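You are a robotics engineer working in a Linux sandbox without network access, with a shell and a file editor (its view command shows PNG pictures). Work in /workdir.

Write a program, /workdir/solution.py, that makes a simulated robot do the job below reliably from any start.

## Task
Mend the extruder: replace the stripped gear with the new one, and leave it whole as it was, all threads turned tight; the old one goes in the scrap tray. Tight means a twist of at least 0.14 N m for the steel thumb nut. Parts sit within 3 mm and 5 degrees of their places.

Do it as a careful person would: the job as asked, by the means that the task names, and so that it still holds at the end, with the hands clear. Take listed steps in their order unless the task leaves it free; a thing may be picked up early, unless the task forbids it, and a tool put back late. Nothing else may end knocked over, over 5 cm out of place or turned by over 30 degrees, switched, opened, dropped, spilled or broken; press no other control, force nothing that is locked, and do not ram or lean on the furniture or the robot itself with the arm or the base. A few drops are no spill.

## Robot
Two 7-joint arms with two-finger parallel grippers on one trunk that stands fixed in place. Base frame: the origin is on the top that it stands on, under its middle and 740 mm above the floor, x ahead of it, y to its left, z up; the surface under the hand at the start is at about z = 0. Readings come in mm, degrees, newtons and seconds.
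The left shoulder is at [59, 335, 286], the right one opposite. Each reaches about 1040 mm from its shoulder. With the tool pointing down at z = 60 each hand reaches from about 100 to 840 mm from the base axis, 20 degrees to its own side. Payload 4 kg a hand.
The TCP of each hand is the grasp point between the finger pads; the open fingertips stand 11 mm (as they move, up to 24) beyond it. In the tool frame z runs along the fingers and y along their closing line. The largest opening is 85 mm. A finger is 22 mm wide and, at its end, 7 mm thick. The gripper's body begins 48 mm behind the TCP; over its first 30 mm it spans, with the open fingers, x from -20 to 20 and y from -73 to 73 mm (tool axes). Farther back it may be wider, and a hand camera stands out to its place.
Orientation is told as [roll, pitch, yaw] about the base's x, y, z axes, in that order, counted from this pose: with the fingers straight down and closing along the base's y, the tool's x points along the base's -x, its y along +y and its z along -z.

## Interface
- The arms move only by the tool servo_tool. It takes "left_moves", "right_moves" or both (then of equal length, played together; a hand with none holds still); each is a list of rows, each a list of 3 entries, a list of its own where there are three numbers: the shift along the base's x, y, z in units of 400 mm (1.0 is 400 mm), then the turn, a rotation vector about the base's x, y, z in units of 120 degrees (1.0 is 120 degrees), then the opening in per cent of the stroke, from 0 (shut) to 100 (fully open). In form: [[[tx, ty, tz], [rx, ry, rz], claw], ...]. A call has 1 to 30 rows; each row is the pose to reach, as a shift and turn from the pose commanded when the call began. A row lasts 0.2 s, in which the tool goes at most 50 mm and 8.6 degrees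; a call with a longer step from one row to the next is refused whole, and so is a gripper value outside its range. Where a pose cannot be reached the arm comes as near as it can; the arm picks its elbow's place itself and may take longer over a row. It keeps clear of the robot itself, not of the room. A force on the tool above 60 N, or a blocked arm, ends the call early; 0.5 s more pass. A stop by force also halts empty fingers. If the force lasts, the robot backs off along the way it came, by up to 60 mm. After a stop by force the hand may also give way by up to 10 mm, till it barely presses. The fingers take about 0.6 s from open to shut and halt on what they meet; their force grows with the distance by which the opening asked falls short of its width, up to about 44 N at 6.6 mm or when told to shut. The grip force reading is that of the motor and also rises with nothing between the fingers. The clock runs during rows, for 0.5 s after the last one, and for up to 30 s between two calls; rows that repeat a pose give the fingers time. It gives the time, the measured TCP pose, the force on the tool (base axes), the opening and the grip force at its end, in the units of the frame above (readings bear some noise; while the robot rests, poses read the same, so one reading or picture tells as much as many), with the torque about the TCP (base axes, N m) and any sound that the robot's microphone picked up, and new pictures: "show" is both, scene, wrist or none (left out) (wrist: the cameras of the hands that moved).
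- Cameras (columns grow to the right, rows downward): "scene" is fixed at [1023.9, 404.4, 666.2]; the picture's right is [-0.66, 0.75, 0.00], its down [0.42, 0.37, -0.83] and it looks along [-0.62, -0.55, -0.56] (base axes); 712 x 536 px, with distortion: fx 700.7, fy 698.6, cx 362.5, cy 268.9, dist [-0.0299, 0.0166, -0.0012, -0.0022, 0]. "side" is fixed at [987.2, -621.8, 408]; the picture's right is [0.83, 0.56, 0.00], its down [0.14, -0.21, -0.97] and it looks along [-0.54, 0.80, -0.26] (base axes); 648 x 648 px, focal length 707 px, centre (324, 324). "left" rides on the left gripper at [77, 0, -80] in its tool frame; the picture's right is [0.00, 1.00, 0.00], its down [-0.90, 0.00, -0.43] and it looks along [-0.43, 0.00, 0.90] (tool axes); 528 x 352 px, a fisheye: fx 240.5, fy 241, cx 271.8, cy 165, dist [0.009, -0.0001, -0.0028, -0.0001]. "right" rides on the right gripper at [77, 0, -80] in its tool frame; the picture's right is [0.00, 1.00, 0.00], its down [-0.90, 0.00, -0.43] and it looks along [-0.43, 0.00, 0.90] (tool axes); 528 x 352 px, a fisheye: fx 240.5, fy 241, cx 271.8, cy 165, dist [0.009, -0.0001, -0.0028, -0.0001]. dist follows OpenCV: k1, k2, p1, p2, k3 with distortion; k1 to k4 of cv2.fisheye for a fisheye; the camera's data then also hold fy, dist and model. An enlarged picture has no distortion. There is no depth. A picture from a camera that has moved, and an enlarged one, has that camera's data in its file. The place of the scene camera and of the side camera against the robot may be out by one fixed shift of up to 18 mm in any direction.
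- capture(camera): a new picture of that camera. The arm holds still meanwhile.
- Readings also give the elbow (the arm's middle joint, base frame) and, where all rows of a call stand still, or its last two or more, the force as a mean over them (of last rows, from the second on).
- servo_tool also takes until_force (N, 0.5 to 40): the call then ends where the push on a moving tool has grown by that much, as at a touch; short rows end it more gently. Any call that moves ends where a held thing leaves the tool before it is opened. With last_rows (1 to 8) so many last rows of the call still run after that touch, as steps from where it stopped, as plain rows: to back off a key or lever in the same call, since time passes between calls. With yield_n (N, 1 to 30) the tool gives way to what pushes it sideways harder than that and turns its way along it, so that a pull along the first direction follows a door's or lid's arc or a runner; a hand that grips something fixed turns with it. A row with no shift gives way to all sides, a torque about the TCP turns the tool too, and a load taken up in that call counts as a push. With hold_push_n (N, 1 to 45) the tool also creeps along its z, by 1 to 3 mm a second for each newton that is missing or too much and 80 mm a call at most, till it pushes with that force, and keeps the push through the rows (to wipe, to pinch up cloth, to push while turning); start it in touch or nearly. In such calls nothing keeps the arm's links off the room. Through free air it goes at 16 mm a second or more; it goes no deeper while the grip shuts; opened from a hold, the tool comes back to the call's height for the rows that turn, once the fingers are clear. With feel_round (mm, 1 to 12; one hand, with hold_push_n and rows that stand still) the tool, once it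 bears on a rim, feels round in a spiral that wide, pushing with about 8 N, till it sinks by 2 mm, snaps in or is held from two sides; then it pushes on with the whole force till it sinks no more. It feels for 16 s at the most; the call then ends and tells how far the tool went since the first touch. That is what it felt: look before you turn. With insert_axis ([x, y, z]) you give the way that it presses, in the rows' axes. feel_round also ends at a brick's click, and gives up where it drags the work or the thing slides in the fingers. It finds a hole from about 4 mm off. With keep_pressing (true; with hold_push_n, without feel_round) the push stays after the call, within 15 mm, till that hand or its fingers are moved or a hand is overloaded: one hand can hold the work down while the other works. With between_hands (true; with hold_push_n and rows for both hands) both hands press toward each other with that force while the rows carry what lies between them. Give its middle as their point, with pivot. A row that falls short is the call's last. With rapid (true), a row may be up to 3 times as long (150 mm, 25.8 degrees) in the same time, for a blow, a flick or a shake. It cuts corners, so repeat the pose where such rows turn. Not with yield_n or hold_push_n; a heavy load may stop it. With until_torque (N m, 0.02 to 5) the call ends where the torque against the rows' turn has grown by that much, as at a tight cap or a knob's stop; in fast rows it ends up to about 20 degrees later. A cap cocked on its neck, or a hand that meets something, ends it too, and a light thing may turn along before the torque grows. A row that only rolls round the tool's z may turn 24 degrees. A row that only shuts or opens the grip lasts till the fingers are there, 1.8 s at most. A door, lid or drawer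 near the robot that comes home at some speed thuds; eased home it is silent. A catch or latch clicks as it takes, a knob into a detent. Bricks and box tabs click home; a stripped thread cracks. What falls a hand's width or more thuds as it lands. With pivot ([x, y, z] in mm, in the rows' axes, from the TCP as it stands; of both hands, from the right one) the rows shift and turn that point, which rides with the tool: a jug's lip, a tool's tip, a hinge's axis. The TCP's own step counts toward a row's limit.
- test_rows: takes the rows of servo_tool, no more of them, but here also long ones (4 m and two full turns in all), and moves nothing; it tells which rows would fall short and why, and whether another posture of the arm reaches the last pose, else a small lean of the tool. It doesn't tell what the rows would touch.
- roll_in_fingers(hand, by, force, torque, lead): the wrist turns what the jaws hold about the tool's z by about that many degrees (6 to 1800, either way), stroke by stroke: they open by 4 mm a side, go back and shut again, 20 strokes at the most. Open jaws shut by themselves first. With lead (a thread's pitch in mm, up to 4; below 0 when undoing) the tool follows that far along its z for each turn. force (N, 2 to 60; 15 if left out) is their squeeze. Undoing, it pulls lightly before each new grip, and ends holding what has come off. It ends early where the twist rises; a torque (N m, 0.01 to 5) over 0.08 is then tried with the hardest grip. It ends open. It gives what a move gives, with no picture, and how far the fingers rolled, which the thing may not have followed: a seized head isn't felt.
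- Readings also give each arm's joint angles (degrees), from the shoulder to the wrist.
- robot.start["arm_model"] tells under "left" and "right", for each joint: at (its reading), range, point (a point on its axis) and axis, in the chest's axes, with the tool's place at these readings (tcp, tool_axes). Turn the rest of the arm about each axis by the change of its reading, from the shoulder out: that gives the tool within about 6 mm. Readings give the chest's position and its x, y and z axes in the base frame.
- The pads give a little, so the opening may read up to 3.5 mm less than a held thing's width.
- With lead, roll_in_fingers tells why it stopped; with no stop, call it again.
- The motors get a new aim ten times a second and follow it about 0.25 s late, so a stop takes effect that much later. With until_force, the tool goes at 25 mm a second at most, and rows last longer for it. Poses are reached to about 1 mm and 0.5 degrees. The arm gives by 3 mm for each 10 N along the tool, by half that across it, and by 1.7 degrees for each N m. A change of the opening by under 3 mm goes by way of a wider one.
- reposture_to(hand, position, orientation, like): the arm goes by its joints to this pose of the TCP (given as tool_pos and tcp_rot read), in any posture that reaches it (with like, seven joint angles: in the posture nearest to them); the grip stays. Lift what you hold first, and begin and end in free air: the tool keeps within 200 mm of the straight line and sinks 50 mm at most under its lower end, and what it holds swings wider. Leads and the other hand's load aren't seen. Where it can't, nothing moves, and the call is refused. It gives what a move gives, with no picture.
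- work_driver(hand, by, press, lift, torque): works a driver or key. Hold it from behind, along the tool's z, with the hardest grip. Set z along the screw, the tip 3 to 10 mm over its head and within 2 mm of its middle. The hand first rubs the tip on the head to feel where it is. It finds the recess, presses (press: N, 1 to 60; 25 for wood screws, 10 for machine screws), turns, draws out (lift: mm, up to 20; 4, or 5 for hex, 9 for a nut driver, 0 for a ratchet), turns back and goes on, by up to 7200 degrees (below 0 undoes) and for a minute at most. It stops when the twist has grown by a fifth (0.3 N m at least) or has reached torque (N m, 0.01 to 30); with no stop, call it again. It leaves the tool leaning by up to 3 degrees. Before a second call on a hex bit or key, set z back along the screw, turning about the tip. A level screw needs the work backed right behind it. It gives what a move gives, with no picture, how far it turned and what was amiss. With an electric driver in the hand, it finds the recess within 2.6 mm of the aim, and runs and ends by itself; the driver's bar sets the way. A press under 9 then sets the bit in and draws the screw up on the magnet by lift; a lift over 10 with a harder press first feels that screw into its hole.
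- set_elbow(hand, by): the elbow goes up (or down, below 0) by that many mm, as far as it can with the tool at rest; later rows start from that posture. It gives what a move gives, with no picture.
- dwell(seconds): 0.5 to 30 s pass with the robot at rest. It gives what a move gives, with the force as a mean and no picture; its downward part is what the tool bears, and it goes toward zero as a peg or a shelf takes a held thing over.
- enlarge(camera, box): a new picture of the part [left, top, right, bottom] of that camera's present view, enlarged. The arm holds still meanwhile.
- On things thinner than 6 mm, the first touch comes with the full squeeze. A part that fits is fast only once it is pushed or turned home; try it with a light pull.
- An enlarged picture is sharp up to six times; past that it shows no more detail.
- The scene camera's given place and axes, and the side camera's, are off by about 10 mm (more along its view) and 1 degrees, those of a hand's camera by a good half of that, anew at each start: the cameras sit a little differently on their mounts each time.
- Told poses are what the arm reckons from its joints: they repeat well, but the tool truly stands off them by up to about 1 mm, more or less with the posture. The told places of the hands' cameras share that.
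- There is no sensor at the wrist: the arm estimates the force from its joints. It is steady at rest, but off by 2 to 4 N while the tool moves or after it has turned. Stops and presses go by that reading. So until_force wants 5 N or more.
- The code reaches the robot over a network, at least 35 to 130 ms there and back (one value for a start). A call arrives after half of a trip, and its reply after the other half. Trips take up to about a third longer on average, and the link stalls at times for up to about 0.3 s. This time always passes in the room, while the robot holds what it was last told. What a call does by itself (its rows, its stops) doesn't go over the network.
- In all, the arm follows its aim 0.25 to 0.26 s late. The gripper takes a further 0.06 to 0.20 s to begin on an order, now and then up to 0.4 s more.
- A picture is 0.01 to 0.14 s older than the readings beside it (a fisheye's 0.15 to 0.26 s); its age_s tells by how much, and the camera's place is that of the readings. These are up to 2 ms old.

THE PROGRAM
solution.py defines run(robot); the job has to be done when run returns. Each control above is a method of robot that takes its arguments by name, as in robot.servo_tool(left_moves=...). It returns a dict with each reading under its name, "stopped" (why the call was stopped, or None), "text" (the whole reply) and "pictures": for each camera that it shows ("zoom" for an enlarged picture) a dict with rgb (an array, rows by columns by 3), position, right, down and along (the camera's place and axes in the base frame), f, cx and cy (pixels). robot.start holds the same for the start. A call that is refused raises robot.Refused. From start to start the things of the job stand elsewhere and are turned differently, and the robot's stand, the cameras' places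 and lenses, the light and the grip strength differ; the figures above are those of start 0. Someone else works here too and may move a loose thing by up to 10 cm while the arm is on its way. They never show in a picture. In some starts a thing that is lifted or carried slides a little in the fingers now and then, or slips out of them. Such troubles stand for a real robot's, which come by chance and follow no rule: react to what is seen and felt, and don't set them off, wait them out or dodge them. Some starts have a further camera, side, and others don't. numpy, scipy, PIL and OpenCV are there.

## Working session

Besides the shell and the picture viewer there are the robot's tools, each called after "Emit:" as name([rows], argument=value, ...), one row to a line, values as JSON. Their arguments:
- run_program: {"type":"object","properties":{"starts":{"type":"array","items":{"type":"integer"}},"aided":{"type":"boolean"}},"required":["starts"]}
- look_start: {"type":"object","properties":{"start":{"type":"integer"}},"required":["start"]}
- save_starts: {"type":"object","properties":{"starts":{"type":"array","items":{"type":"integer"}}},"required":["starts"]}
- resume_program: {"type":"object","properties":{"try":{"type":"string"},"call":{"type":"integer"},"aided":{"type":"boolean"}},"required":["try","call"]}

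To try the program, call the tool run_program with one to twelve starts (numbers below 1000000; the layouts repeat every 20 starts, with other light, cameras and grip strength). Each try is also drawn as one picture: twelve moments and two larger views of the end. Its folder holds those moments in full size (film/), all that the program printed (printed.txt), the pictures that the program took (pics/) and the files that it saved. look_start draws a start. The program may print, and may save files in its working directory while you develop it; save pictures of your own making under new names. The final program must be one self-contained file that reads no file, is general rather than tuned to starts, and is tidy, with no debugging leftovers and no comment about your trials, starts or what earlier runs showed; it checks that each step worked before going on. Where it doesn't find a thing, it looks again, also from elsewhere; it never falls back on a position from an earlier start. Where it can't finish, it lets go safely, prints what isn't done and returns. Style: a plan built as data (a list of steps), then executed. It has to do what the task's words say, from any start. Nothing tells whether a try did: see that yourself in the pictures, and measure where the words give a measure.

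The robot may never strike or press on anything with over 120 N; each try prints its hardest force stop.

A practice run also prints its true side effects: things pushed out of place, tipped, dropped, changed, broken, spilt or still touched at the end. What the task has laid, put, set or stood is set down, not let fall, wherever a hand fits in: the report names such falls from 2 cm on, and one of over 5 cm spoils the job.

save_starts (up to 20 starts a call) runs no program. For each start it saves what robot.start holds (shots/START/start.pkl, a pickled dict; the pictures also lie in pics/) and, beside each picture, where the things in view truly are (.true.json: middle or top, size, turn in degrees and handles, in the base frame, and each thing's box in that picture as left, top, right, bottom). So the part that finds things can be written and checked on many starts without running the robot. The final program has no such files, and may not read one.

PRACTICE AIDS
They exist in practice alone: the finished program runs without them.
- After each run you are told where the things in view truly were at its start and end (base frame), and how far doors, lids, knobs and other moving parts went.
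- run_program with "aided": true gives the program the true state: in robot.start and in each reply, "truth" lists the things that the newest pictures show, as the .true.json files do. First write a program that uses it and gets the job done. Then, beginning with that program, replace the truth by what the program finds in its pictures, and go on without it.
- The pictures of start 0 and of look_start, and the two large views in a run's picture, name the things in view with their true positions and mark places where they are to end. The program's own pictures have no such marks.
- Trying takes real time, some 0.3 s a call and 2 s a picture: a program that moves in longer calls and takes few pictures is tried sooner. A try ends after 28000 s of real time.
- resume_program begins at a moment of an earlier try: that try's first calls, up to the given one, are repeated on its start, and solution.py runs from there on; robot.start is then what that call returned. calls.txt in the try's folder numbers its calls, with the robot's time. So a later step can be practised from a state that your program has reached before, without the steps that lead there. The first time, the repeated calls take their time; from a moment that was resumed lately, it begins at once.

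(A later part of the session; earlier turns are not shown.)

```bash
cd /workdir && cat src/e_bench.py
```

```text
# ---------------------------------------------------------------- finding parts

SEEN = 0.4          # the least score of a part that is really there
SURE = 0.58         # a score that mere likenesses do not reach
LEVEL = np.array([1, 1, 0, 0, 0, 1])


class Lookout:
    """What is known of the parts, and the ways to move over them and to find them."""

    def __init__(self, robot):
        self.robot = robot
        self.main, self.helper = Arm(robot, "right"), Arm(robot, "left")
        self.arm = self.main
        self.parts = list_parts()
        self.motor, self.tray = self.parts["motor"], self.parts["tray"]
        self.cruise_z = HIGH_Z
        self.held = None
        self.hold = None        # the held part's pose in the tool frame
        self.felt = []          # solids that were met where nothing had been seen

    # ---- where things are

    def seat_of(self, part):
        return self.motor.frame @ pose(part.seat)

    def on_posts(self, part, frame):
        """Whether a pose is anywhere along a part's posts."""
        if part.seat is None or frame is None or self.motor.frame is None:
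            return False
        return apart(frame, self.seat_of(part)) < 3 and part.seat[2] - 9 < frame[2, 3] < part.post_top + 3

    def seated(self, part):
        return (part is not self.held and part.lie is part.upright and self.on_posts(part, part.frame)
                and part.frame[2, 3] < part.seat[2] + 2.4 and tilt_of(part.frame) < 3)

    def deck(self):
        """The uppermost of cover, housing and motor that is built in, and the height of its face."""
        for name, height in (("cover", NUT_Z), ("housing", COVER_Z)):
            if self.seated(self.parts[name]) and not self.parts[name].fallen:
                return self.parts[name], height
        return self.motor, PLATE_Z

    def in_tray(self, frame):
        if self.tray.frame is None:
            return False
        x, y, z = (inverse(self.tray.frame) @ frame)[:3, 3]
        return abs(x) < 28 and abs(y) < 38 and z < TRAY_FLOOR + 5

    def others(self, part):
        return [other for other in self.parts.values() if other not in (part, self.held) and other.frame is not None]

    def solids(self, part, beneath=0.0):
        """The other parts' bodies, but for those that end below a height."""
        return [(other.lie.body, other.frame) for other in self.others(part) if other.top()[2] > beneath]

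    def leaflet(self):
        return [(LEAFLET_BODY, pose(self.motor.frame[:3, 3]))]

    def screens(self, part):
        """What may hide some of a part."""
        return [(other.lie.body, other.frame) for other in self.others(part) if self.seated(other)]

    def floors(self, part, frame):
        """The heights at which a part may rest near a pose."""
        if self.motor.frame is None or part is self.motor:
            return [part.seat[2]]
        if self.on_posts(part, frame):
            return [np.clip(part.frame[2, 3], NUT_Z, THREAD_START_Z) if part.is_a(NUT) else part.seat[2]]
        if part is not self.tray and self.in_tray(at_height(frame, 0)):
            return [self.tray.frame[2, 3] + TRAY_FLOOR]
        on_board = BOARD.distance((inverse(self.motor.frame) @ frame)[:3, 3])
        return [self.deck()[1]] + [BOARD_Z] * int(on_board < 12) + [0.0] * int(on_board > -3)

    # ---- moving about

    def load_points(self, opening):
        """Points on the hand and on what it holds, in the tool frame."""
        points = hand_points(opening)
        return np.vstack([points, apply(self.hold, hull(self.held.lie.body))]) if self.held else points

    def raised(self, tool):
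        """The pose lifted till the hand and its load clear the other things."""
        lowest = apply(tool, self.load_points(0))[:, 2].min()
        return shifted(tool, [0, 0, max(0.0, self.cruise_z - lowest)])

    def rise(self):
        goal = self.raised(self.arm.aim)
        if goal[2, 3] > self.arm.aim[2, 3] + 2:
            self.arm.move(goal, 25)

    def travel(self, tool):
        """Go over the other things to a place above a pose."""
        self.rise()
        self.arm.move(self.raised(tool))

    def stand_over(self, point, yaw, back, height=0.0):
        """Bring the camera over a point: the hand stands back from it by so much, and leans if it must."""
        tool = self.raised(self.arm.pose_at(point + [0, 0, height], yaw) @ pose([-back, 0, 0]))
        for angle in range(0, 50, 3):
            goal = self.raised(self.arm.leaned(tool, angle, point))
            if self.arm.reaches(goal):
                return self.travel(goal)
        raise Trouble("a place is out of reach")

    # ---- looking

    def look_at(self, part, frame, margin=12.0):
        return self.arm.look(apply(frame, hull(part.lie.shape)), margin)

    def fit_near(self, view, part, guess, reach, loose=False, lie=None):
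        """The part as one view shows it, within reach of a guess. If loose, its height and tilt are open too."""
        lie = lie or part.lie
        around, teeth = self.screens(part), lie.shape[0].teeth

        def fit_among(start, changes, grain, freedom):
            if not teeth:
                return locate(view, lie.shape, start, changes, grain, freedom, around=around)
            toothless = view.reduced(0.9 * view.scale(start))
            rough = locate(toothless, lie.shape, start, changes, grain, freedom, fine=False, around=around)
            phases = grid(span(3.2, 0.4), span(3.2, 0.4), rz=span(160 / teeth, 40 / teeth))
            return locate(view, lie.shape, rough.frame, phases, 0.6, freedom, rough.frame, 2, around=around)

        grain = float(np.clip(reach / 8, 0.7, 2.0))
        shifts, turns = span(reach, grain), span(max(3, reach / 2), 1.5) if lie.period else [0]
        fit = fit_among(guess, grid(shifts, shifts, rz=turns), grain, [3, 3, 5 * loose, 0, 0, 3])
        if loose and fit.score < 0.8 and not part.is_a(NUT) and not lie.righting[0]:
            shifts, tilts = span(5, 1) if teeth else span(3, 1.5), span(32, 4)
            changes = grid(shifts, shifts, rx=tilts, ry=tilts)
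            leaning = fit_among(fit.frame, changes, 1.0, [3, 3, 5, 4, 4, 3])
            fit = leaning if leaning.score > fit.score + 0.12 else fit
        return replace(fit, lie=lie)

    def likenesses(self, view, lie, place, reach, count):
        """The poses within reach of a place, at any yaw, in which a view looks most like a part lying so."""
        size = lie.shape[0].half_y
        grain = float(np.clip(size / 9, 1.5, 5))
        turns = np.arange(0, lie.period, 8 if size > 20 else 15) if lie.period else [0]
        changes = grid(span(reach, grain), span(reach, grain), rz=turns)
        view = view.reduced(0.4 * grain * view.scale(pose(place)))
        fits = best_poses(view, lie.shape, pose(place), changes, grain, count, fine=False, everywhere=True)
        return [fit.frame for fit in fits]

    def mistaken(self, view, part, fit):
        """Whether what was seen is on the leaflet, inside the extruder, another part, or of the wrong colour."""
        if self.motor.frame is None:
            return False
        if fit.frame[0, 3] < self.motor.frame[0, 3] + LEAFLET_X:
            return True
        if clearance(apply(fit.frame, [0, 0, top_of(fit.lie.shape)]), self.screens(part)) < -2.6:
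            return True
        if any(other.lies is part.lies and apart(other.frame, fit.frame) < 12 for other in self.others(part)):
            return True
        face = fit.lie.shape[0].outline(fit.lie.shape[0].high, False)[0]
        red, green, blue = view.colours(fit.frame, 0.85 * face + 0.15 * face.mean(0))
        glare = red > 240
        if part is self.tray:
            return np.mean(glare | (red > 1.25 * green + 5)) < 0.8
        if part.is_a(COVER):
            return np.mean(np.abs(red - blue) < 0.3 * (red + blue)) < 0.6
        if self.on_posts(part, fit.frame) or np.mean(glare) > 0.5:
            return False
        if part.is_a(GEAR):
            return (np.median(blue) < 0.72 * np.median(red)) != (part.name == "old gear")
        return part.is_a(HOUSING) and np.mean(glare | (red > blue + 15)) < 0.6

    def recognise(self, view, part, guess):
        """The part as a close view shows it near a guess; if it has fallen, in whichever way it lies."""
        fits = [self.fit_near(view, part, guess.frame, reach, True, guess.lie) for reach in (3, 10)]
        for lie in part.lies if part.fallen else ():
            for frame in self.likenesses(view, lie, guess.frame[:3, 3], 15, 2):
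                fits.append(self.fit_near(view, part, frame, 6, True, lie))
        return best_fit([fit for fit in fits if not self.mistaken(view, part, fit)] + [replace(guess, score=0.0)])

    def measure(self, part, guess, yaw=WORK_YAW):
        """A part near a guess, as seen from above and, in doubt, also aslant from the side away from the motor."""
        outward = np.angle(complex(*(self.motor.frame - guess.frame)[:2, 3]), deg=True) * self.arm.mirror
        looks = []
        for yaw, back in ((yaw, 55), (np.clip(wrap(outward + 140), -150, 150) - 140, 0)):
            self.stand_over(part.top(guess.frame), yaw, back)
            view = self.look_at(part, guess.frame, 20 if part.fallen else 12)
            looks.append((self.recognise(view, part, guess), view))
            if looks[0][0].score > SURE or (looks[0][0].score < 0.7 * SEEN and not part.fallen):
                break
        fit, view = max(looks, key=lambda look: look[0].score)
        drop = min((fit.frame[2, 3] - floor for floor in self.floors(part, fit.frame)), key=abs)
        if abs(drop) < part.depth_error and tilt_of(fit.frame) < 3:
            height = [0, 0, top_of(fit.lie.shape)]
            toward = unit(view.camera[:3, 3] - apply(fit.frame, height))
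            level = pose(apply(fit.frame, height) - toward * drop / toward[2] - height, yaw_of(fit.frame))
            fit.frame = refine([view], fit.lie.shape, level, 3 * LEVEL, (0.6, 0.4), around=self.screens(part)).frame
        return fit

    def spot(self, part, place):
        """The best likeness of a part in a wide view round a place, after a close look at it."""
        view = self.arm.look(place + hull([disc(125, 0, 0)]), 0)
        fits = [self.fit_near(view, part, frame, max(2.0, lie.shape[0].half_y / 9), lie=lie)
                for lie in (part.lies if part.fallen else part.lies[:1])
                for frame in self.likenesses(view, lie, place, 130, 8)]
        fits = [fit for fit in fits if fit.score > 0.5 * SEEN and not self.mistaken(view, part, fit)]
        best = Fit(None, 0.0)
        for _ in range(3):
            if fits and best.score < SURE:
                guess = best_fit(fits)
                fits = [fit for fit in fits if apart(fit.frame, guess.frame) > 8]
                best = best_fit([best, self.recognise(self.look_at(part, guess.frame, 20), part, guess)])
        return best

    def search(self, part, stations):
        """Likenesses of a part, seen from (place, yaw) stations: sure ones at once, doubtful ones at the end."""
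        doubtful = []
        for place, yaw in stations:
            self.stand_over(place, yaw, 35, 200)
            fit = self.spot(part, place)
            if fit.score > SURE:
                yield fit, yaw
            elif fit.score > 0.8 * SEEN:
                doubtful.append((fit, yaw))
        yield from sorted(doubtful, key=lambda pair: -pair[0].score)

    def stations(self, part):
        """Where to search for a part, the likeliest places first."""
        floor = part.seat[2] if self.seated(part) and not part.fallen else BOARD_Z
        middle = at_height(self.motor.frame, floor)[:3, 3]
        stations = [(middle + [x, y, 0], yaw) for y in (0, 170, -170) for x, yaw in ((100, -180), (-70, 0))]
        if part.fallen:
            stations.insert(0, (at_height(self.motor.frame, self.deck()[1])[:3, 3], WORK_YAW))
        if part.frame is not None:
            stations = [(at_height(part.frame, floor)[:3, 3], yaw) for yaw in (WORK_YAW, WORK_YAW - 160)] + stations
        return stations

    def find(self, part):
        """Measure a part where it was last seen; if it is not there, search the board for it."""
        last, best = part.frame, Fit(None, 0.0)
        if last is not None and (not part.fallen or self.on_posts(part, last)):
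            best = self.measure(part, Fit(last, 1.0, part.lie))
        if best.score < (SURE if part.fallen else SEEN):
            for fit, yaw in self.search(part, self.stations(part)):
                best = best_fit([best, self.measure(part, fit, yaw)])
                if best.score > 0.9 * SURE:
                    break
        if best.score < SEEN:
            part.fallen = not self.seated(part)
            raise Trouble(f"the {part.name} is not to be seen")
        part.lie, part.frame = best.lie, best.frame
        if last is not None and part.lie.period == 180 and abs(wrap(yaw_of(part.frame) - yaw_of(last))) > 90:
            part.frame = part.frame @ pose(yaw=180)


# ---------------------------------------------------------------- handling parts

FINGER_ROOM = 13.0          # how much wider than a part the fingers open
TOUCH = 6.0                 # in newtons
MEETING_Z = 330.0           # where one hand passes a part to the other


class Handler(Lookout):
    """The ways to pick up and put down any of the parts."""

    def easiest(self, tools, opening, solids):
        """Of several poses for the hand, the number of the easiest one with room for it, or None."""
        points = hand_points(opening)
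        costs = np.full(len(tools), np.inf)
        for number, tool in enumerate(tools):
            yaw, lean = self.arm.yaw_and_lean(tool)
            effort = abs(yaw - WORK_YAW) / 40 + np.linalg.norm(lean) / 2
            if effort - 10 < costs.min() and -280 < yaw < 5 and self.arm.reaches(self.raised(tool)):
                room = clearance(apply(tool, points), solids + self.leaflet())
                costs[number] = effort - min(room, 10) if room > 1 and np.linalg.norm(lean) < 42 else np.inf
        return None if np.isinf(costs.min()) else int(costs.argmin())

    def feel(self, goal, pace, beyond=0.0):
        """Go gently to a pose, or a little beyond it, and stop at a touch. Tells how far short the tool is."""
        way = unit(goal[:3, 3] - self.arm.aim[:3, 3])
        for _ in range(4):
            before = self.arm.tool
            stopped = self.arm.slide(shifted(goal, way * beyond), pace, until_force=TOUCH)
            short = (goal[:3, 3] - self.arm.tool[:3, 3]) @ way
            if not stopped or short < 1 or (self.arm.tool[:3, 3] - before[:3, 3]) @ way < 1:
                break
        return short

    def push_clear(self, part):
        """Push a part away from what hems it in, with the side of the shut fingers."""
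        if part.frame[2, 3] > BOARD_Z + 15 or self.in_tray(part.frame):
            return
        solids = self.solids(part, part.frame[2, 3] + 1) + self.leaflet()
        outline, middle = apply(part.frame, hull(part.lie.body)), part.frame[:3, 3]
        angles = yaw_of(part.frame) + np.arange(0, 360, 90 if part.upright.period else 15)
        stops = np.linspace(0, 30 + part.lie.body[0].half_y, 4)
        paths = [np.outer(stops, turn([0, 0, angle])[:, 0]) for angle in angles]
        rooms = [[clearance(outline + shift, solids) for shift in path] for path in paths]
        for room, path, angle in sorted(zip(rooms, paths, angles), key=lambda plan: -plan[0][-1]):
            way = unit(path[-1])
            behind = [*(middle + way * (((outline - middle) @ way).min() - 16))[:2], BOARD_Z + 2]
            leans = [np.zeros(3)] + [turn([0, 0, angle + side])[:, 0] * 25 for side in range(0, 360, 90)]
            tools = [self.arm.pose_at(behind, angle * self.arm.mirror + side, lean) for lean in leans
                     for side in range(0, 360, 90)]
            tools = [tool @ pose([0, 0, -fingertip(0) - tilt_of(tool @ DOWN) / 6]) for tool in tools]
            passed = [(shape, shifted(frame, -shift)) for shape, frame in solids for shift in path]
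            number = self.easiest(tools, 0, passed) if min(room) > min(room[0], 2) - 3 else None
            if number is not None:
                self.arm.claw = 0.0
                self.travel(tools[number] @ pose([0, 0, -40]))
                self.arm.move(tools[number] @ pose([0, 0, -40]), 20)
                if self.feel(tools[number], 4) < 3:
                    self.arm.slide(shifted(self.arm.aim, path[-1]), 5, until_force=1.5 * TOUCH)
                    part.frame, part.fallen = shifted(part.frame, path[-1]), True
                return self.arm.strive(shifted(self.arm.aim, -5 * way) @ pose([0, 0, -40]))

    def choose_grip(self, part):
        """The easiest (yaw, pitch, offset) at which there is room to take a part."""
        solids = self.solids(part, part.frame[2, 3] + 1)
        for grips in part.lie.grips():
            number = self.easiest([part.frame @ part.lie.grip(*grip) for grip in grips], self.arm.claw, solids)
            if number is not None:
                return grips[number]
        self.push_clear(part)
        raise Trouble(f"there was no room to take the {part.name}")

    def glance(self, part, reach):
        """A part just under the hand, and the view of it. If the extruder hides it, the last measure stands."""
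        view = self.look_at(part, part.frame, 6)
        free, screened = (len(view.edges(part.lie.shape, part.frame, around=around)[0])
                          for around in ((), self.screens(part)))
        return Fit(part.frame, SEEN) if screened < 0.7 * free else self.fit_near(view, part, part.frame, reach), view

    def pick(self, part):
        """Close the fingers on a part that has just been measured. Tells whether it sits square in them."""
        lie = part.lie
        self.arm.claw = lie.width + FINGER_ROOM
        yaw, pitch, offset = self.choose_grip(part)
        grip = lie.grip(yaw, pitch, offset)
        hover = part.frame @ grip @ pose([0, 0, lie.grip_z - top_of(lie.shape) - 6])
        self.travel(hover)
        self.arm.move(hover, 20)
        fit, _ = self.glance(part, 3)
        if fit.score < 0.7 * SEEN:
            if part.fallen:
                self.push_clear(part)
            raise Trouble(f"the {part.name} does not lie as it was seen")
        part.frame = fit.frame if lie.period else pose(fit.frame[:3, 3], axes=part.frame[:3, :3])
        if self.feel(part.frame @ grip, 4) > 1.5:
            raise Trouble(f"the fingers met something on their way to the {part.name}")
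        self.arm.grip(0)
        self.held, self.hold = part, inverse(self.arm.tool) @ part.frame
        if not self.holding():
            self.let_go()
            part.fallen = True
            raise Trouble(f"the fingers did not get the {part.name}")
        fit, view = self.glance(part, 2)
        if fit.score > 0.7 * SEEN:
            self.hold = inverse(view.tool) @ fit.frame
        part.fallen = lie is not part.upright
        return tilt_of(part.frame) < 1 and not (pitch or offset or part.fallen)

    def holding(self):
        return self.held is not None and abs(self.arm.opening - self.held.lie.width) < 4

    def check_held(self):
        if not self.holding():
            raise Trouble(f"the {self.held.name} has slipped out of the fingers")

    def slid(self):
        """Look at the held part. Tells whether it has moved in the fingers."""
        part, shape = self.held, self.held.lie.shape
        self.check_held()
        view = self.look_at(part, self.arm.tool @ self.hold, 8)
        expected = view.tool @ self.hold
        pivot = pose(part.top(expected), axes=view.tool[:3, :3])
        sunk = locate(view, shape, expected, grid(z=span(12, 0.4)), 0.5, [0.02, 0.3, 3, 0, 0, 0.5], pivot)
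        changes = grid(span(9, 0.75), z=span(9, 0.75), ry=span(21, 1.5 if part.lie.period else 3))
        askew = locate(view, shape, expected, changes, 0.8, [2, 0.3, 2, 0, 3, 1], pivot)
        fit = askew if askew.score > sunk.score + (0.25 if part.is_a(NUT) else 0.12) else sunk
        if fit.score < 0.7 * SEEN:
            raise Trouble(f"the {part.name} cannot be made out in the fingers")
        if np.abs(apply(fit.frame, hull(shape)) - apply(expected, hull(shape))).max() < 1.2:
            return False
        self.hold = inverse(view.tool) @ fit.frame
        return True

    def let_go(self):
        part = self.held
        part.frame = self.arm.tool @ self.hold
        self.arm.grip(part.lie.width + FINGER_ROOM)
        self.held = None
        self.arm.slide(self.arm.aim @ pose([0, 0, -top_of(part.lie.shape)]), 10)
        self.rise()

    def put_down(self, places, gap):
        """Set the held part down at the easiest of some poses, feeling the way over the last gap."""
        part, floor = self.held, places[0][2, 3]
        points = self.load_points(part.lie.width)
        short = np.inf
        for angle in range(0, 30, 4):
            tools = [self.arm.leaned(place @ inverse(self.hold), angle, place[:3, 3]) for place in places]
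            tools = [shifted(tool, [0, 0, floor - apply(tool, points)[:, 2].min()]) for tool in tools]
            number = self.easiest(tools, part.lie.width + FINGER_ROOM, self.solids(part))
            if number is not None:
                self.travel(tools[number])
                self.arm.move(shifted(tools[number], [0, 0, gap]), 25)
                short = self.feel(tools[number], 3, 4)
                self.check_held()
                break
        if short > 10:
            self.felt.append(([disc(15, 0, 20)], pose(places[0][:3, 3])))
            raise Trouble(f"something is in the way of the {part.name}")
        self.let_go()
        part.frame = pose([*part.frame[:2, 3], floor], yaw_of(part.frame))

    def level_pose(self, place, hand_yaw):
        """The held part's pose, level at a place, for a yaw of the hand."""
        return pose(place, yaw_of(self.arm.pose_at(place, hand_yaw) @ self.hold))

    def free_place(self, lie, solids, arms):
        """The nearest pose on the board with room for a part, and for the hand across it."""
        outline, grip = hull(lie.body), lie.grip(WORK_YAW * self.main.mirror)
        points = np.vstack([outline, apply(grip, hand_points(lie.width + FINGER_ROOM))])
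        middles = np.array([[*frame[:2, 3], BOARD_Z] for _, frame in solids])
        offsets = sorted(grid(span(120, 10), span(210, 10), [BOARD_Z])[:, :3], key=np.linalg.norm)
        for room, yaw, offset in itertools.product((15, 10, 5), (0, 90, -90), offsets):
            place = pose(self.motor.frame[:3, 3] + offset, yaw)
            if (BOARD.distance(apply(inverse(self.motor.frame) @ place, outline)).max() < -5
                    and all(arm.reaches(at_height(place, CRUISE_Z + 20) @ grip) for arm in arms)
                    and not self.in_tray(place) and clearance(middles, [(lie.body, place)]) > room + 10
                    and clearance(apply(place, points), solids) > room
                    and clearance(apply(place, points), self.leaflet()) > 4):
                return place
        raise Trouble("there is no free place on the board")

    def berth(self, part):
        """A free place for a part that leaves room for the larger ones still to come off."""
        solids = self.solids(part) + self.felt
        for larger in (self.parts["housing"], self.parts["cover"]):
            if larger.lie.width > part.upright.width and self.seated(larger):
                across = Prism(larger.lie.width / 2 + 22, 12, 1, 0, 30)
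                solids.append((larger.lie.body + [across], self.free_place(larger.lie, solids, [self.main])))
        return self.free_place(part.upright, solids, [self.main] + [self.helper] * (part.lie.righting == FLIP))

    def stand_by(self):
        self.stand_over(self.motor.top(), WORK_YAW, 0, 110)

    def dismiss_helper(self):
        if self.arm is self.helper:
            self.helper.stow()
            self.arm = self.main
            self.stand_by()

    def turn_over(self):
        """Pass a part that is held by its underside to the other hand, which takes it by its top."""
        part, giver, taker = self.held, self.main, self.helper
        self.stand_by()
        lean = 90 + np.degrees(np.arcsin(self.hold[0, 2])) / 2
        giver.move(giver.pose_at([*self.motor.frame[:2, 3], MEETING_Z], WORK_YAW, [lean * giver.mirror, 0, 0]))
        frame = giver.tool @ self.hold @ pose([0, 0, top_of(part.lie.shape)], axes=turn(FLIP))
        _, across, tips = apply(inverse(frame) @ giver.tool, [0, 0, fingertip(part.lie.width)])
        if part.lie.period:
            beside = pose([0, across - np.copysign(31, across), 1])
        else:
            beside = pose([0, 0, tips + 2.2 - part.upright.grip_z])
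        tools = [frame @ beside @ part.upright.grip(yaw) for yaw, _, _ in part.upright.grips()[0]]
        tool = min(tools, key=lambda tool: abs(taker.yaw_and_lean(tool)[0] - WORK_YAW))
        taker.claw = part.upright.width + FINGER_ROOM
        taker.move(tool @ pose([0, 0, -90]))
        taker.move(tool @ pose([0, 0, -30]), 20)
        taker.slide(tool, 4, until_force=2 * TOUCH)
        taker.grip(0)
        if abs(taker.opening - part.upright.width) > 4:
            taker.grip(STROKE)
            taker.move(tool @ pose([0, 0, -90]), 20)
            taker.stow()
            raise Trouble(f"the other hand did not get the {part.name}")
        giver.grip(part.lie.width + FINGER_ROOM)
        part.lie, self.hold = part.upright, inverse(taker.tool) @ frame
        giver.slide(giver.aim @ pose([0, 0, -90]), 20)
        self.arm = taker
        giver.stow()
        taker.withdraw(self.motor.frame[:3, 3] + [-100, -190 * taker.mirror, HIGH_Z])

    def lay_aside(self, berth):
        """Set the held part down at a free place, so that it comes to lie upright."""
        place = berth[:3, 3]
        if self.held.lie.righting == FLIP:
            self.turn_over()
        righting = pose(axes=turn(self.held.lie.righting)) if tilt_of(DOWN @ self.hold) > 25 else pose()
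        yaws = WORK_YAW + yaw_of(berth) + np.arange(0, 360, 180 if self.held.upright.period else 30)
        self.put_down([self.level_pose(place, yaw) @ righting for yaw in yaws], 22)
        self.dismiss_helper()

    def free_hand(self):
        """After trouble: set down what is still held, and bring the hand up."""
        part = self.held
        if part is not None:
            frame = self.arm.tool @ self.hold
            over_posts = apart(frame, self.seat_of(part)) < 3
            if not self.holding():
                floor = (THREAD_START_Z if part.is_a(NUT) else part.seat[2]) if over_posts else BOARD_Z
                self.held, part.fallen, part.frame = None, True, pose([*frame[:2, 3], floor], yaw_of(frame))
            elif over_posts and frame[2, 3] < part.post_top - 1:
                self.let_go()
            else:
                self.rise()
                self.lay_aside(self.berth(part))
        self.rise()
        self.dismiss_helper()

    def abandon(self):
        """The last resort: lower what is held till it touches, wherever that is, and let go."""
        if self.holding():
            self.feel(shifted(self.raised(at_height(self.arm.aim, 0)), [0, 0, -self.cruise_z]), 4)
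            self.let_go()
```

```bash
cd /workdir && cat src/f_job.py
```

```text
# ---------------------------------------------------------------- the job

LEAD = PITCH * (YAW_HIGH - YAW_LOW) / 360       # how far a nut goes in one stroke of the wrist
TIGHT_TORQUE = 0.3
MID_REACH = 560.0
NUDGES = ((0, 0), (0.9, 0), (-0.9, 0), (0, 0.9), (0, -0.9))
CALIBRATION_STATIONS = ((-90, 40, 125), (0, 45, 80), (0, 0, 45), (-90, 0, 45), (-180, 0, 45), (-180, 45, 80),
                        (-260, 10, 60), (-90, 45, 60))


class Job(Handler):
    """The steps of the repair. Each one checks its own outcome, and raises Trouble if that is not right."""

    def sight_extruder(self):
        """Search the table for the cover's pose. Views from two sides must agree, as the leaflet has drawings of it."""
        extruder = Part("extruder", [Lie(EXTRUDER, EXTRUDER, 180)])
        raster = [(np.array([MID_REACH + x, y, COVER_Z]), yaw)
                  for x in (0, 160, -160) for yaw in (WORK_YAW, -180) for y in (0, -180, 180)]
        for first, _ in self.search(extruder, raster):
            sides = [(at_height(first.frame, COVER_Z)[:3, 3], yaw) for yaw in (-170, WORK_YAW, -10)]
            frames = [fit.frame for fit, _ in self.search(extruder, sides)
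                      if fit.score > SURE and tilt_of(fit.frame) < 3]
            for one, other in itertools.combinations(frames, 2):
                if apart(one, other) < 20 and abs(wrap(yaw_of(one) - yaw_of(other), 180)) < 4:
                    return pose([*(one + other)[:2, 3] / 2, COVER_Z], wrap(yaw_of(one), 180))
        raise Trouble("the extruder is not to be seen")

    def find_extruder(self):
        """Choose the working hand, and calibrate its camera on the cover's label."""
        cover = self.parts["cover"]
        self.helper.stow()
        self.cruise_z = HIGH_Z
        self.arm.mount, self.arm.picture_offset = TOLD_MOUNT, np.zeros(3)
        guess = self.sight_extruder()
        if guess[1, 3] * self.arm.mirror > 140:
            self.arm.stow()
            self.arm = self.helper
            self.main, self.helper = self.helper, self.main
            self.stand_over(cover.top(guess), WORK_YAW, 0)
        self.cruise_z = CRUISE_Z - 6
        views, labels, offsets = [], [], []
        for yaw, back, height in CALIBRATION_STATIONS:
            self.stand_over(cover.top(guess), yaw, back, height)
            view = self.arm.look(apply(guess, hull(LABEL)), 22)
            changes = grid(span(26, 2), span(26, 2), span(12, 6), rz=span(3, 3))
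            fit = locate(view, COVER[:2], guess, changes, 2.0, [9, 9, 9, 1, 1, 3])
            if fit.score > 1.3 * SEEN:
                views.append(view)
                labels.append(fit.frame)
                offsets.append(self.arm.tool[:3, 3] - view.tool[:3, 3])
                if len(views) > 1:
                    self.arm.mount, guess, _ = calibrate(views, labels, self.arm.mount)
        if len(views) < 5:
            raise Trouble("the cover's label cannot be made out")
        self.arm.picture_offset = np.mean(offsets, axis=0)
        for view in views:
            view.tool = shifted(view.tool, self.arm.picture_offset)
        self.arm.mount, cover.frame, error = calibrate(views, labels, self.arm.mount)
        if error > 0.6:
            raise Trouble("the views of the cover's label do not agree")
        self.cruise_z = CRUISE_Z
        self.motor.frame = at_height(cover.frame, 0)
        for name in ("old gear", "housing", "first nut", "second nut"):
            self.parts[name].frame = self.seat_of(self.parts[name])

    def find_deck(self):
        """Measure the uppermost of cover, housing and motor, and let all that is built in follow it."""
        built = [part for part in self.parts.values() if self.seated(part)]
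        top = self.deck()[0]
        self.find(top)
        if abs(top.frame[2, 3] - top.seat[2]) > 3 or tilt_of(top.frame) > 3:
            top.frame = self.seat_of(top) if top is not self.motor else pose([*top.frame[:2, 3], 0], yaw_of(top.frame))
            raise Trouble(f"the {top.name} does not sit right")
        self.motor.frame = pose([*top.frame[:2, 3], 0], wrap(yaw_of(top.frame), 180))
        for part in built:
            part.frame = self.seat_of(part)

    def draw_off(self, part):
        """Lift the held part straight off its posts."""
        start = self.arm.aim
        lift = max(part.post_top + 4 - (start @ self.hold)[2, 3], 2)
        if self.arm.slide(shifted(start, [0, 0, lift]), 5, until_force=2 * TOUCH):
            self.check_held()
            self.arm.slide(start, 5, until_force=2 * TOUCH)
            raise Trouble(f"the {part.name} sticks")

    def unscrew(self, nut):
        """Run the nut up in long strokes; the last bit is rolled off with a light pull, which tells when it is free."""
        arm, width = self.arm, nut.lie.width
        for _ in range(int((THREAD_START_Z - nut.frame[2, 3] - 0.2) / LEAD)):
            arm.roll_to(arm.clockwise, claw=width + 9)
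            arm.roll_to(arm.anticlockwise, LEAD, claw=width - 8)
        arm.roll_to(arm.clockwise + 25 * arm.mirror, claw=width + 9)
        for _ in range(3):
            arm.twist(by=-1080, force=25, lead=-PITCH)
            if self.holding():
                return arm.grip(0)
        raise Trouble(f"the {nut.name} does not come off")

    def take(self, part):
        """Get a measured part into the hand, from the extruder or wherever it lies. Tells whether it sits square."""
        built_in = part.lie is part.upright and self.on_posts(part, part.frame)
        square = self.pick(part)
        if built_in:
            if part.is_a(NUT):
                self.unscrew(part)
            self.draw_off(part)
        return square and not built_in

    def lies_ready(self, part):
        return part.lie is part.upright and part.frame[2, 3] < BOARD_Z + 1 and tilt_of(part.frame) < 3

    def take_off(self, part):
        """Bring a part from the extruder, or from wherever it has got to, to lie upright on the board."""
        if part is self.deck()[0]:
            self.find_deck()
        else:
            self.find(part)
        for _ in range(3):
            if not self.lies_ready(part):
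                berth = self.berth(part)
                self.take(part)
                self.lay_aside(berth)
                self.find(part)
        if not self.lies_ready(part):
            raise Trouble(f"the {part.name} does not lie right")
        part.fallen = False

    def scrap(self, gear):
        self.find(self.tray)
        self.find(gear)
        if gear.fallen or not self.in_tray(gear.frame):
            gear.fallen = False
            if gear.lie is not gear.upright:
                self.take_off(gear)
            self.take(gear)
            self.find(self.tray)
            inward = np.clip((inverse(self.tray.frame) @ self.motor.frame)[:2, 3] / 8, [-5, -12], [5, 12])
            place = apply(self.tray.frame, [*inward, TRAY_FLOOR])
            self.put_down([self.level_pose(place, yaw) for yaw in range(-270, 1, 15)], 28)
            self.find(self.tray)
            self.find(gear)
            if not self.in_tray(gear.frame):
                raise Trouble(f"the {gear.name} is not in the tray")

    def find_posts(self, part):
        """The pose in which a part fits on its posts, as they are seen now."""
        self.find_deck()
        shape = PIN_POST if part.is_a(GEAR) else STUD_POST
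        guesses = [self.motor.frame @ pose([*post, 0]) for post in part.posts]
        view = self.arm.look([apply(guess, [0, 0, part.post_top]) for guess in guesses], 12)
        changes, around = grid(span(3, 0.25), span(3, 0.25)), self.screens(self.motor)
        fits = [locate(view, shape, guess, changes, 0.4, [2, 2, 0, 0, 0, 0], around=around) for guess in guesses]
        places = [fit.frame[:2, 3] for fit in fits]
        seen, built = complex(*(places[-1] - places[0])), complex(*np.subtract(part.posts[-1], part.posts[0]))
        if min(fit.score for fit in fits) < 0.7 * SEEN or abs(abs(seen) - abs(built)) > 1.2:
            return self.seat_of(part)
        return pose([*np.mean(places, axis=0), part.seat[2]], np.angle(seen * built.conjugate(), deg=True))

    def fetch(self, part):
        """Get a part into the hand so that it sits square. Tells the pose in which it fits on its posts."""
        if part.fallen or not self.lies_ready(part):
            self.take_off(part)
        for _ in range(3):
            target = self.find_posts(part)
            self.find(part)
            if self.take(part):
                return target if part.lie.period else self.level_pose(target[:3, 3], WORK_YAW)
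            self.lay_aside(self.berth(part))
        raise Trouble(f"the {part.name} cannot be taken squarely")

    def lower_on(self, part, foot_z):
        """Fetch a part and lower it over its posts till it bears at a height. It stays in the fingers."""
        target = at_height(self.fetch(part), foot_z)
        self.travel(target @ inverse(self.hold))
        for nudge in NUDGES:
            goal = shifted(target, [*nudge, 0])
            over = at_height(goal, part.post_top + 8)
            self.arm.move(over @ inverse(self.hold), 15)
            if self.slid():
                if tilt_of(DOWN @ self.hold) > 3:
                    raise Trouble(f"the {part.name} has turned in the fingers")
                self.arm.move(over @ inverse(self.hold), 5)
            short = self.feel(goal @ inverse(self.hold), 3, 5)
            self.check_held()
            if -3 < short < 1.4:
                return
            self.draw_off(part)
        raise Trouble(f"the {part.name} does not go on")

    def gauge(self, part):
        """Measure a part's height on its posts by the parallax between two views. Tells whether it is on them."""
        guess = pose([*self.seat_of(part)[:2, 3], part.frame[2, 3]], yaw_of(part.frame))
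        places, slopes = [], []
        for yaw in (-180, 0):
            self.stand_over(part.top(guess), yaw, 10)
            view = self.look_at(part, guess, 8)
            fit = self.fit_near(view, part, guess, 7)
            if fit.score < (SURE if part.lie.period else SEEN):
                part.fallen = True
                return False
            sight = view.camera[:3, 3] - part.top(fit.frame)
            places.append(fit.frame[:3, 3])
            slopes.append(sight / sight[2])
        spread = slopes[0] - slopes[1]
        rise = (places[1] - places[0]) @ spread / (spread @ spread)
        part.frame = pose(np.mean(places, axis=0) + rise * np.mean(slopes, axis=0), yaw_of(fit.frame))
        part.fallen = not self.on_posts(part, part.frame)
        return not part.fallen

    def check_seat(self, part):
        if not (self.gauge(part) and self.seated(part)):
            raise Trouble(f"the {part.name} is not on its seat")

    def put_on(self, part):
        if not (self.on_posts(part, part.frame) and self.gauge(part) and self.seated(part)):
            self.lower_on(part, part.seat[2])
            self.let_go()
            self.check_seat(part)

    def screw_on(self, nut):
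        """Run the nut down with a light grip that slips once it bears, and then tighten it by torque."""
        arm, width = self.arm, nut.upright.width
        if self.on_posts(nut, nut.frame) and self.gauge(nut):
            foot = nut.frame[2, 3]
            self.pick(nut)
        else:
            foot = THREAD_START_Z
            self.lower_on(nut, foot)
        while foot > NUT_Z - 0.2:
            foot -= PITCH * abs(arm.yaw() - arm.clockwise) / 360
            arm.roll_to(arm.clockwise, max(foot, NUT_Z) - 0.5 - (arm.aim @ self.hold)[2, 3], claw=width - 4.5)
            self.hold = inverse(nut.lie.grip(0))
            arm.roll_to(arm.anticlockwise, max(foot, NUT_Z) - (arm.aim @ self.hold)[2, 3], claw=width + 9)
        tight = 0
        for _ in range(6):
            tight = tight + 1 if "torque asked for" in arm.twist(by=720, torque=TIGHT_TORQUE, lead=PITCH) else 0
            if tight == 2:
                break
        self.let_go()
        self.check_seat(nut)
        if tight < 2:
            raise Trouble(f"the {nut.name} does not get tight")

    def stand_clear(self):
        self.arm.claw = STROKE
        self.stand_over(self.motor.top(), WORK_YAW, 100, 150)


@dataclass(frozen=True)
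class Step:
    aim: str
    action: str
    part: str = None


PLAN = [
    Step("find the extruder", "find_extruder"),
    Step("find the scrap tray", "find", "tray"),
    Step("find the new gear", "find", "new gear"),
    Step("undo the first thumb nut", "take_off", "first nut"),
    Step("undo the second thumb nut", "take_off", "second nut"),
    Step("take off the cover", "take_off", "cover"),
    Step("take off the gear housing", "take_off", "housing"),
    Step("put the stripped gear in the scrap tray", "scrap", "old gear"),
    Step("fit the new gear", "put_on", "new gear"),
    Step("put the gear housing back", "put_on", "housing"),
    Step("put the cover back", "put_on", "cover"),
    Step("screw the second thumb nut tight", "screw_on", "second nut"),
    Step("screw the first thumb nut tight", "screw_on", "first nut"),
    Step("see that the stripped gear is still in the scrap tray", "scrap", "old gear"),
    Step("bring the hand clear", "stand_clear"),
]
WAYS_OUT = [Step("set down what is held", "free_hand"), Step("let go", "abandon")]
ATTEMPTS = 5


def carry_out(job, step):
    """Do a step, over again if need be. Tells whether it is done."""
    parts = [job.parts[step.part]] if step.part else []
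    for attempt in range(ATTEMPTS):
        try:
            if attempt:
                job.free_hand()
            getattr(job, step.action)(*parts)
            return True
        except (Trouble, job.robot.Refused) as trouble:
            print(f"{step.aim}: {trouble}")
    return False


def run(robot):
    job = Job(robot)
    for number, step in enumerate(PLAN):
        if not carry_out(job, step):
            for way in WAYS_OUT:
                if carry_out(job, way):
                    break
            print("Not done: " + "; ".join(rest.aim for rest in PLAN[number:]))
            return
    print("The extruder is mended.")
```

```bash
cd /workdir && cat src/a_head.py src/b_models.py
```

```text
"""Mend the extruder: take it apart, swap the stripped gear for the new one, and build it up again.

The nearer hand does the work; the other one only helps to turn over a part that has fallen upside
down. The working hand's camera is first calibrated on the label of the cover. Parts are then
measured by fitting edge models to enlarged pictures: before each grip, in the fingers, and after
each step. Lengths are in mm, angles in degrees, and poses are 4 x 4 matrices in the base frame.
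"""
import contextlib
import itertools
from dataclasses import dataclass, replace

import cv2
import numpy as np
from scipy.optimize import least_squares
from scipy.spatial.transform import Rotation


# ---------------------------------------------------------------- geometry

def turn(vector):
    return Rotation.from_rotvec(vector, degrees=True).as_matrix()


def turn_vector(matrix):
    return Rotation.from_matrix(matrix[:3, :3]).as_rotvec(degrees=True)


def pose(place=(0, 0, 0), yaw=0.0, axes=None):
    result = np.eye(4)
    result[:3, :3] = turn([0, 0, yaw]) if axes is None else axes
    result[:3, 3] = place
    return result


def apply(frame, points):
    return np.asarray(points, float) @ frame[:3, :3].T + frame[:3, 3]


def inverse(frame):
    return np.linalg.inv(frame)


def shifted(frame, shift):
    return pose(shift) @ frame


def at_height(frame, z):
    return shifted(frame, [0, 0, z - frame[2, 3]])


def yaw_of(frame):
    return np.degrees(np.arctan2(-frame[0, 1], frame[1, 1]))


def tilt_of(frame):
    return np.degrees(np.arccos(np.clip(frame[2, 2], -1, 1)))


def wrap(angle, period=360.0):
    return (angle + period / 2) % period - period / 2


def apart(a, b):
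    """Level distance between two poses."""
    return np.linalg.norm(a[:2, 3] - b[:2, 3])


def unit(vectors):
    return vectors / (np.linalg.norm(vectors, axis=-1, keepdims=True) + 1e-9)


def span(reach, step):
    count = int(round(reach / step))
    return np.arange(-count, count + 1) * float(step)


def grid(x=(0,), y=(0,), z=(0,), rx=(0,), ry=(0,), rz=(0,)):
    return np.stack(np.meshgrid(x, y, z, rx, ry, rz, indexing="ij"), -1).reshape(-1, 6).astype(float)


def varied(frame, changes, pivot):
    """The pose shifted and turned by each row of changes, in the axes of pivot and about its origin."""
    changes = np.asarray(changes, float)
    steps = np.tile(np.eye(4), changes.shape[:-1] + (1, 1))
    steps[..., :3, :3] = turn(changes[..., 3:])
    steps[..., :3, 3] = changes[..., :3]
    return pivot @ steps @ (inverse(pivot) @ frame)


# ---------------------------------------------------------------- shapes

@dataclass
class Prism:
    """An upright prism on a rectangle with round corners. Without height it is a mark or a hole's rim."""
    half_x: float
    half_y: float
    corner: float
    low: float
    high: float
    x: float = 0.0
    y: float = 0.0
    teeth: int = 0
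    tooth: tuple = ()           # a tooth's corners: share of the pitch, and height over the outline
    sides: bool = False
    weight: float = 1.0
    frame: np.ndarray = None    # its pose, if it is not upright

    def distance(self, points):
        """Signed distance of points from the solid."""
        if self.frame is not None:
            points = apply(inverse(self.frame), points)
        dx = np.abs(points[..., 0] - self.x) - self.half_x + self.corner
        dy = np.abs(points[..., 1] - self.y) - self.half_y + self.corner
        level = np.hypot(np.maximum(dx, 0), np.maximum(dy, 0)) + np.minimum(np.maximum(dx, dy), 0) - self.corner
        upright = np.maximum(self.low - points[..., 2], points[..., 2] - self.high)
        return np.hypot(np.maximum(level, 0), np.maximum(upright, 0)) + np.minimum(np.maximum(level, upright), 0)

    def placed(self, points, tangents):
        frame = np.eye(4) if self.frame is None else self.frame
        return apply(frame, points), tangents @ frame[:3, :3].T

    def outline(self, z, fine=True):
        """Evenly spaced points round the outline at a height, and their tangents."""
        if self.teeth and fine:
            phase, height = np.transpose(self.tooth)
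            radius = np.tile(self.half_x + height, self.teeth)
            angle = (np.arange(self.teeth)[:, None] + phase).ravel() * 2 * np.pi / self.teeth
            corners = np.c_[radius * np.cos(angle), radius * np.sin(angle)]
        else:
            angle = np.radians((np.arange(4)[:, None] * 90 + np.linspace(0.01, 89.99, 24)).ravel())
            rays = np.c_[np.cos(angle), np.sin(angle)]
            ring = rays * self.corner + np.sign(rays) * [self.half_x - self.corner, self.half_y - self.corner]
            ring = np.vstack([ring, ring[:1]])
            along = np.r_[0, np.cumsum(np.linalg.norm(np.diff(ring, axis=0), axis=1))]
            stops = np.linspace(0, along[-1], int(20 + along[-1] / 3), endpoint=False)
            stops = (stops[:, None] + [0.0, 0.1]).ravel()
            corners = np.c_[np.interp(stops, along, ring[:, 0]), np.interp(stops, along, ring[:, 1])]
        corners = np.c_[corners + [self.x, self.y], np.full(len(corners), z)]
        following = np.roll(corners, -1, axis=0)
        every = 1 if self.teeth and fine else 2
        return self.placed(((corners + following) / 2)[::every], unit(following - corners)[::every])

    def edges(self, eye, fine):
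        """The upper rim, or both rims if it is not upright, and, if asked for, the side lines of a round prism."""
        lines = [self.outline(self.high, fine)]
        if self.frame is not None:
            lines.append(self.outline(self.low, fine))
            eye = apply(inverse(self.frame), eye)
        if self.sides:
            across = unit(np.array([eye[1] - self.y, self.x - eye[0], 0])) * self.half_x
            axis = np.array([[self.x, self.y, z] for z in np.arange(self.high - 1.5, self.low, -1.5)])
            lines += [self.placed(axis + side, np.tile([0, 0, 1.0], (len(axis), 1))) for side in (across, -across)]
        return [np.vstack(column) for column in zip(*lines)]


def disc(radius, low, high, x=0.0, y=0.0, **options):
    return Prism(radius, radius, radius, low, high, x, y, **options)


def moved(shape, x, y, z=0.0):
    return [replace(prism, x=prism.x + x, y=prism.y + y, low=prism.low + z, high=prism.high + z) for prism in shape]


def hull(shape):
    return np.vstack([prism.outline(z, False)[0] for prism in shape for z in (prism.low, prism.high)])


def top_of(shape):
    return max(prism.high if prism.frame is None else hull([prism])[:, 2].max() for prism in shape)


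def tipped(shape, vector, middle):
    """A shape turned about a point of its axis, which comes over the origin, and set on the ground."""
    frame = pose(axes=turn(vector)) @ pose([0, 0, -middle])
    frame = shifted(frame, [0, 0, -apply(frame, hull(shape))[:, 2].min()])
    return [replace(prism, frame=frame) for prism in shape]


def clearance(points, solids):
    """The least distance of points from any of the (shape, pose) pairs."""
    local = [(shape, apply(inverse(frame), points)) for shape, frame in solids]
    return min((prism.distance(near).min() for shape, near in local for prism in shape), default=np.inf)


BOARD_Z = 9.0
TRAY_FLOOR = 4.0
PLATE_Z = 55.0
GEAR_Z = 56.7
COVER_Z = 77.0
NUT_Z = 86.0
THREAD_START_Z = 91.0
PIN_TOP = 73.8
STUD_TOP = 93.0
PITCH = 0.8
PIN = (0.0, 12.0)
STUDS = ((14.0, -39.0), (-14.0, 39.0))

# Edges as the camera sees them. A part's origin is the middle of its foot; the motor's lies on the table.
GEAR_TEETH = dict(teeth=40, tooth=((-0.36, -1.0), (-0.14, 0.8), (0.14, 0.8), (0.36, -1.0)))
KNURL = dict(teeth=24, tooth=((0, 0.42), (0.25, 0), (0.5, -0.42), (0.75, 0)))
LABEL = [Prism(6.07, 22.07, 0.1, 9.2, 9.2, weight=1.5)]
COVER = [Prism(21, 47, 6, 0, 9)] + LABEL + [disc(3.25, 9, 9, x, y) for x, y in STUDS]
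COVER_UNDERSIDE = COVER[:1] + [disc(3.2, 9, 9, -x, y) for x, y in STUDS]
HOUSING = ([Prism(26, 48, 5, 0, 22), disc(8.05, 22, 22, *PIN, weight=1.5)]
           + [disc(3.25, 22, 22, x, y) for x, y in STUDS])
HOUSING_UNDERSIDE = HOUSING[:1] + [Prism(19.4, 24.4, 1, 22, 22, y=7)] + [disc(3.15, 22, 22, -x, y) for x, y in STUDS]
GEAR = [disc(16.25, 0, 5, **GEAR_TEETH), disc(6.42, 5, 18.5), disc(2.38, 18.5, 18.5, weight=1.5)]
GEAR_SIDE = [disc(16.3, 0, 5, sides=True, weight=0.6), disc(6.5, 5, 18.5, sides=True), disc(2.33, 0, 0)]
NUT = [disc(10.2, 4, 13), disc(3.42, 13, 13, weight=2.0)]
NUT_UNDERSIDE = [disc(9.95, 0, 9, **KNURL), disc(5.75, 9, 13, weight=1.5), disc(2.82, 13, 13, weight=1.5)]
TRAY = [Prism(40, 50, 1, 22, 22), Prism(37, 47, 1, 22, 22)]
PIN_POST = [disc(2.05, 56.3, PIN_TOP - 1.5, sides=True), disc(1.15, PIN_TOP, PIN_TOP), disc(5.05, PLATE_Z, 56.3)]
STUD_POST = [disc(2.47, COVER_Z, STUD_TOP - 1, sides=True), disc(1.57, STUD_TOP, STUD_TOP, weight=1.5)]
MOTOR = ([Prism(29, 49, 5, 52, 54.2, weight=1.5)] + moved(PIN_POST, *PIN)
         + [prism for stud in STUDS for prism in moved(STUD_POST, *stud)])
EXTRUDER = (COVER[:2] + moved(HOUSING[:1], 0, 0, PLATE_Z - COVER_Z)
            + [prism for stud in STUDS for prism in moved(NUT, *stud, NUT_Z - COVER_Z)])

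# Solids that the hand keeps clear of.
BOARD = Prism(140, 230, 1, -500, 500)
MOTOR_BODY = ([Prism(30, 50, 3, 50, PLATE_Z), Prism(28, 28, 1, 0, 50, y=-10), Prism(37, 37, 1, 0, 15, y=-10),
               disc(5.5, 0, 63, y=-10)] + [disc(2.5, 0, STUD_TOP, *stud) for stud in STUDS])
HOUSING_BODY = [Prism(26, 59, 5, 0, 22)]
NUT_BODY = [disc(11, 0, 13)]
TRAY_BODY = [wall for side in (-1, 1)
             for wall in (Prism(40, 2, 1, 0, 22, y=48 * side), Prism(2, 50, 1, 0, 22, x=38 * side))]
LEAFLET_X = -165.0
LEAFLET_BODY = [Prism(100, 260, 1, 0, z + 25, x=-260 - z / 2) for z in range(0, 200, 25)]


@dataclass(eq=False)
class Lie:
    """A way in which a part can rest."""
    shape: list
    body: list
    period: float = 0.0             # it looks the same after this turn; 0 if round
    width: float = 0.0              # across the grip
    grip_z: float = 0.0             # the fingertips' height over its foot
    righting: tuple = (0, 0, 0)     # a turn after which it settles upright

    def grip(self, yaw, pitch=0.0, offset=0.0):
        """The tool's pose on the part."""
        tips = pose([0, offset, self.grip_z + 11 * abs(np.sin(np.radians(pitch)))], yaw)
        return tips @ pose(axes=turn([0, pitch, 0])) @ DOWN @ pose([0, 0, -fingertip(self.width)])

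    def grips(self):
        """Lists of (yaw, pitch, offset) at which the hand may take the part, the best list first."""
        if self.righting[0]:
            return [[(90 * side, pitch * side, 0) for side in (-1, 1)] for pitch in (self.righting[0] / 2, 0, -18, 18)]
        pitches = (0, -8, 8, -16, 16, -24, 24, -32, 32)
        if self.period == 0:
            return [[(yaw, pitch, 0) for pitch in pitches for yaw in range(0, 360, 15)]]
        return [[(yaw, pitch, offset) for pitch in pitches for yaw in (-90, 90) for offset in offsets]
                for offsets in ((0,), (-18, 18), (-34, 34))]


FLIP = (0, 180, 0)


@dataclass(eq=False)
class Part:
    name: str
    lies: list                  # the first one is upright
    seat: tuple = None          # its place on the motor
    posts: tuple = ()           # the posts that it goes over
    post_top: float = STUD_TOP
    depth_error: float = 1.6    # how far out one view may be on its height
    lie: Lie = None             # how and
    frame: np.ndarray = None    # where it was last seen
    fallen: bool = False        # whether it may lie in any way

    def __post_init__(self):
        self.lie = self.upright = self.lies[0]

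    def top(self, frame=None):
        return apply(self.frame if frame is None else frame, [0, 0, top_of(self.lie.shape)])

    def is_a(self, shape):
        return self.upright.shape is shape


def list_parts():
    keeled_gear = tipped(GEAR_SIDE, [126, 0, 0], 2.5)
    gear = [Lie(GEAR, [disc(17, 0, 5), disc(6.5, 0, 18.5)], 0, 13, 6.8),
            Lie(keeled_gear, keeled_gear, 360, 33, 2, (-76, 0, 0))]
    nut = [Lie(NUT, NUT_BODY, 0, 22, 1.8), Lie(NUT_UNDERSIDE, NUT_BODY, 0, 11.5, 9.2, FLIP)]
    housing = [Lie(HOUSING, HOUSING_BODY, 360, 52, 4), Lie(HOUSING_UNDERSIDE, HOUSING_BODY, 360, 52, 4, FLIP)]
    cover = [Lie(COVER, COVER[:1], 180, 42, 1.6), Lie(COVER_UNDERSIDE, COVER[:1], 180, 42, 1.6, FLIP)]
    parts = [Part("motor", [Lie(MOTOR, MOTOR_BODY, 360)], (0, 0, 0), depth_error=9),
             Part("old gear", gear, (*PIN, GEAR_Z), (PIN,), PIN_TOP, depth_error=4),
             Part("new gear", gear, (*PIN, GEAR_Z), (PIN,), PIN_TOP, depth_error=4),
             Part("housing", housing, (0, 0, PLATE_Z), STUDS),
             Part("cover", cover, (0, 0, COVER_Z), STUDS),
             Part("first nut", nut, (*STUDS[0], NUT_Z), STUDS[:1], depth_error=9),
             Part("second nut", nut, (*STUDS[1], NUT_Z), STUDS[1:], depth_error=9),
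             Part("tray", [Lie(TRAY, TRAY_BODY, 180)], depth_error=4)]
    return {part.name: part for part in parts}
```

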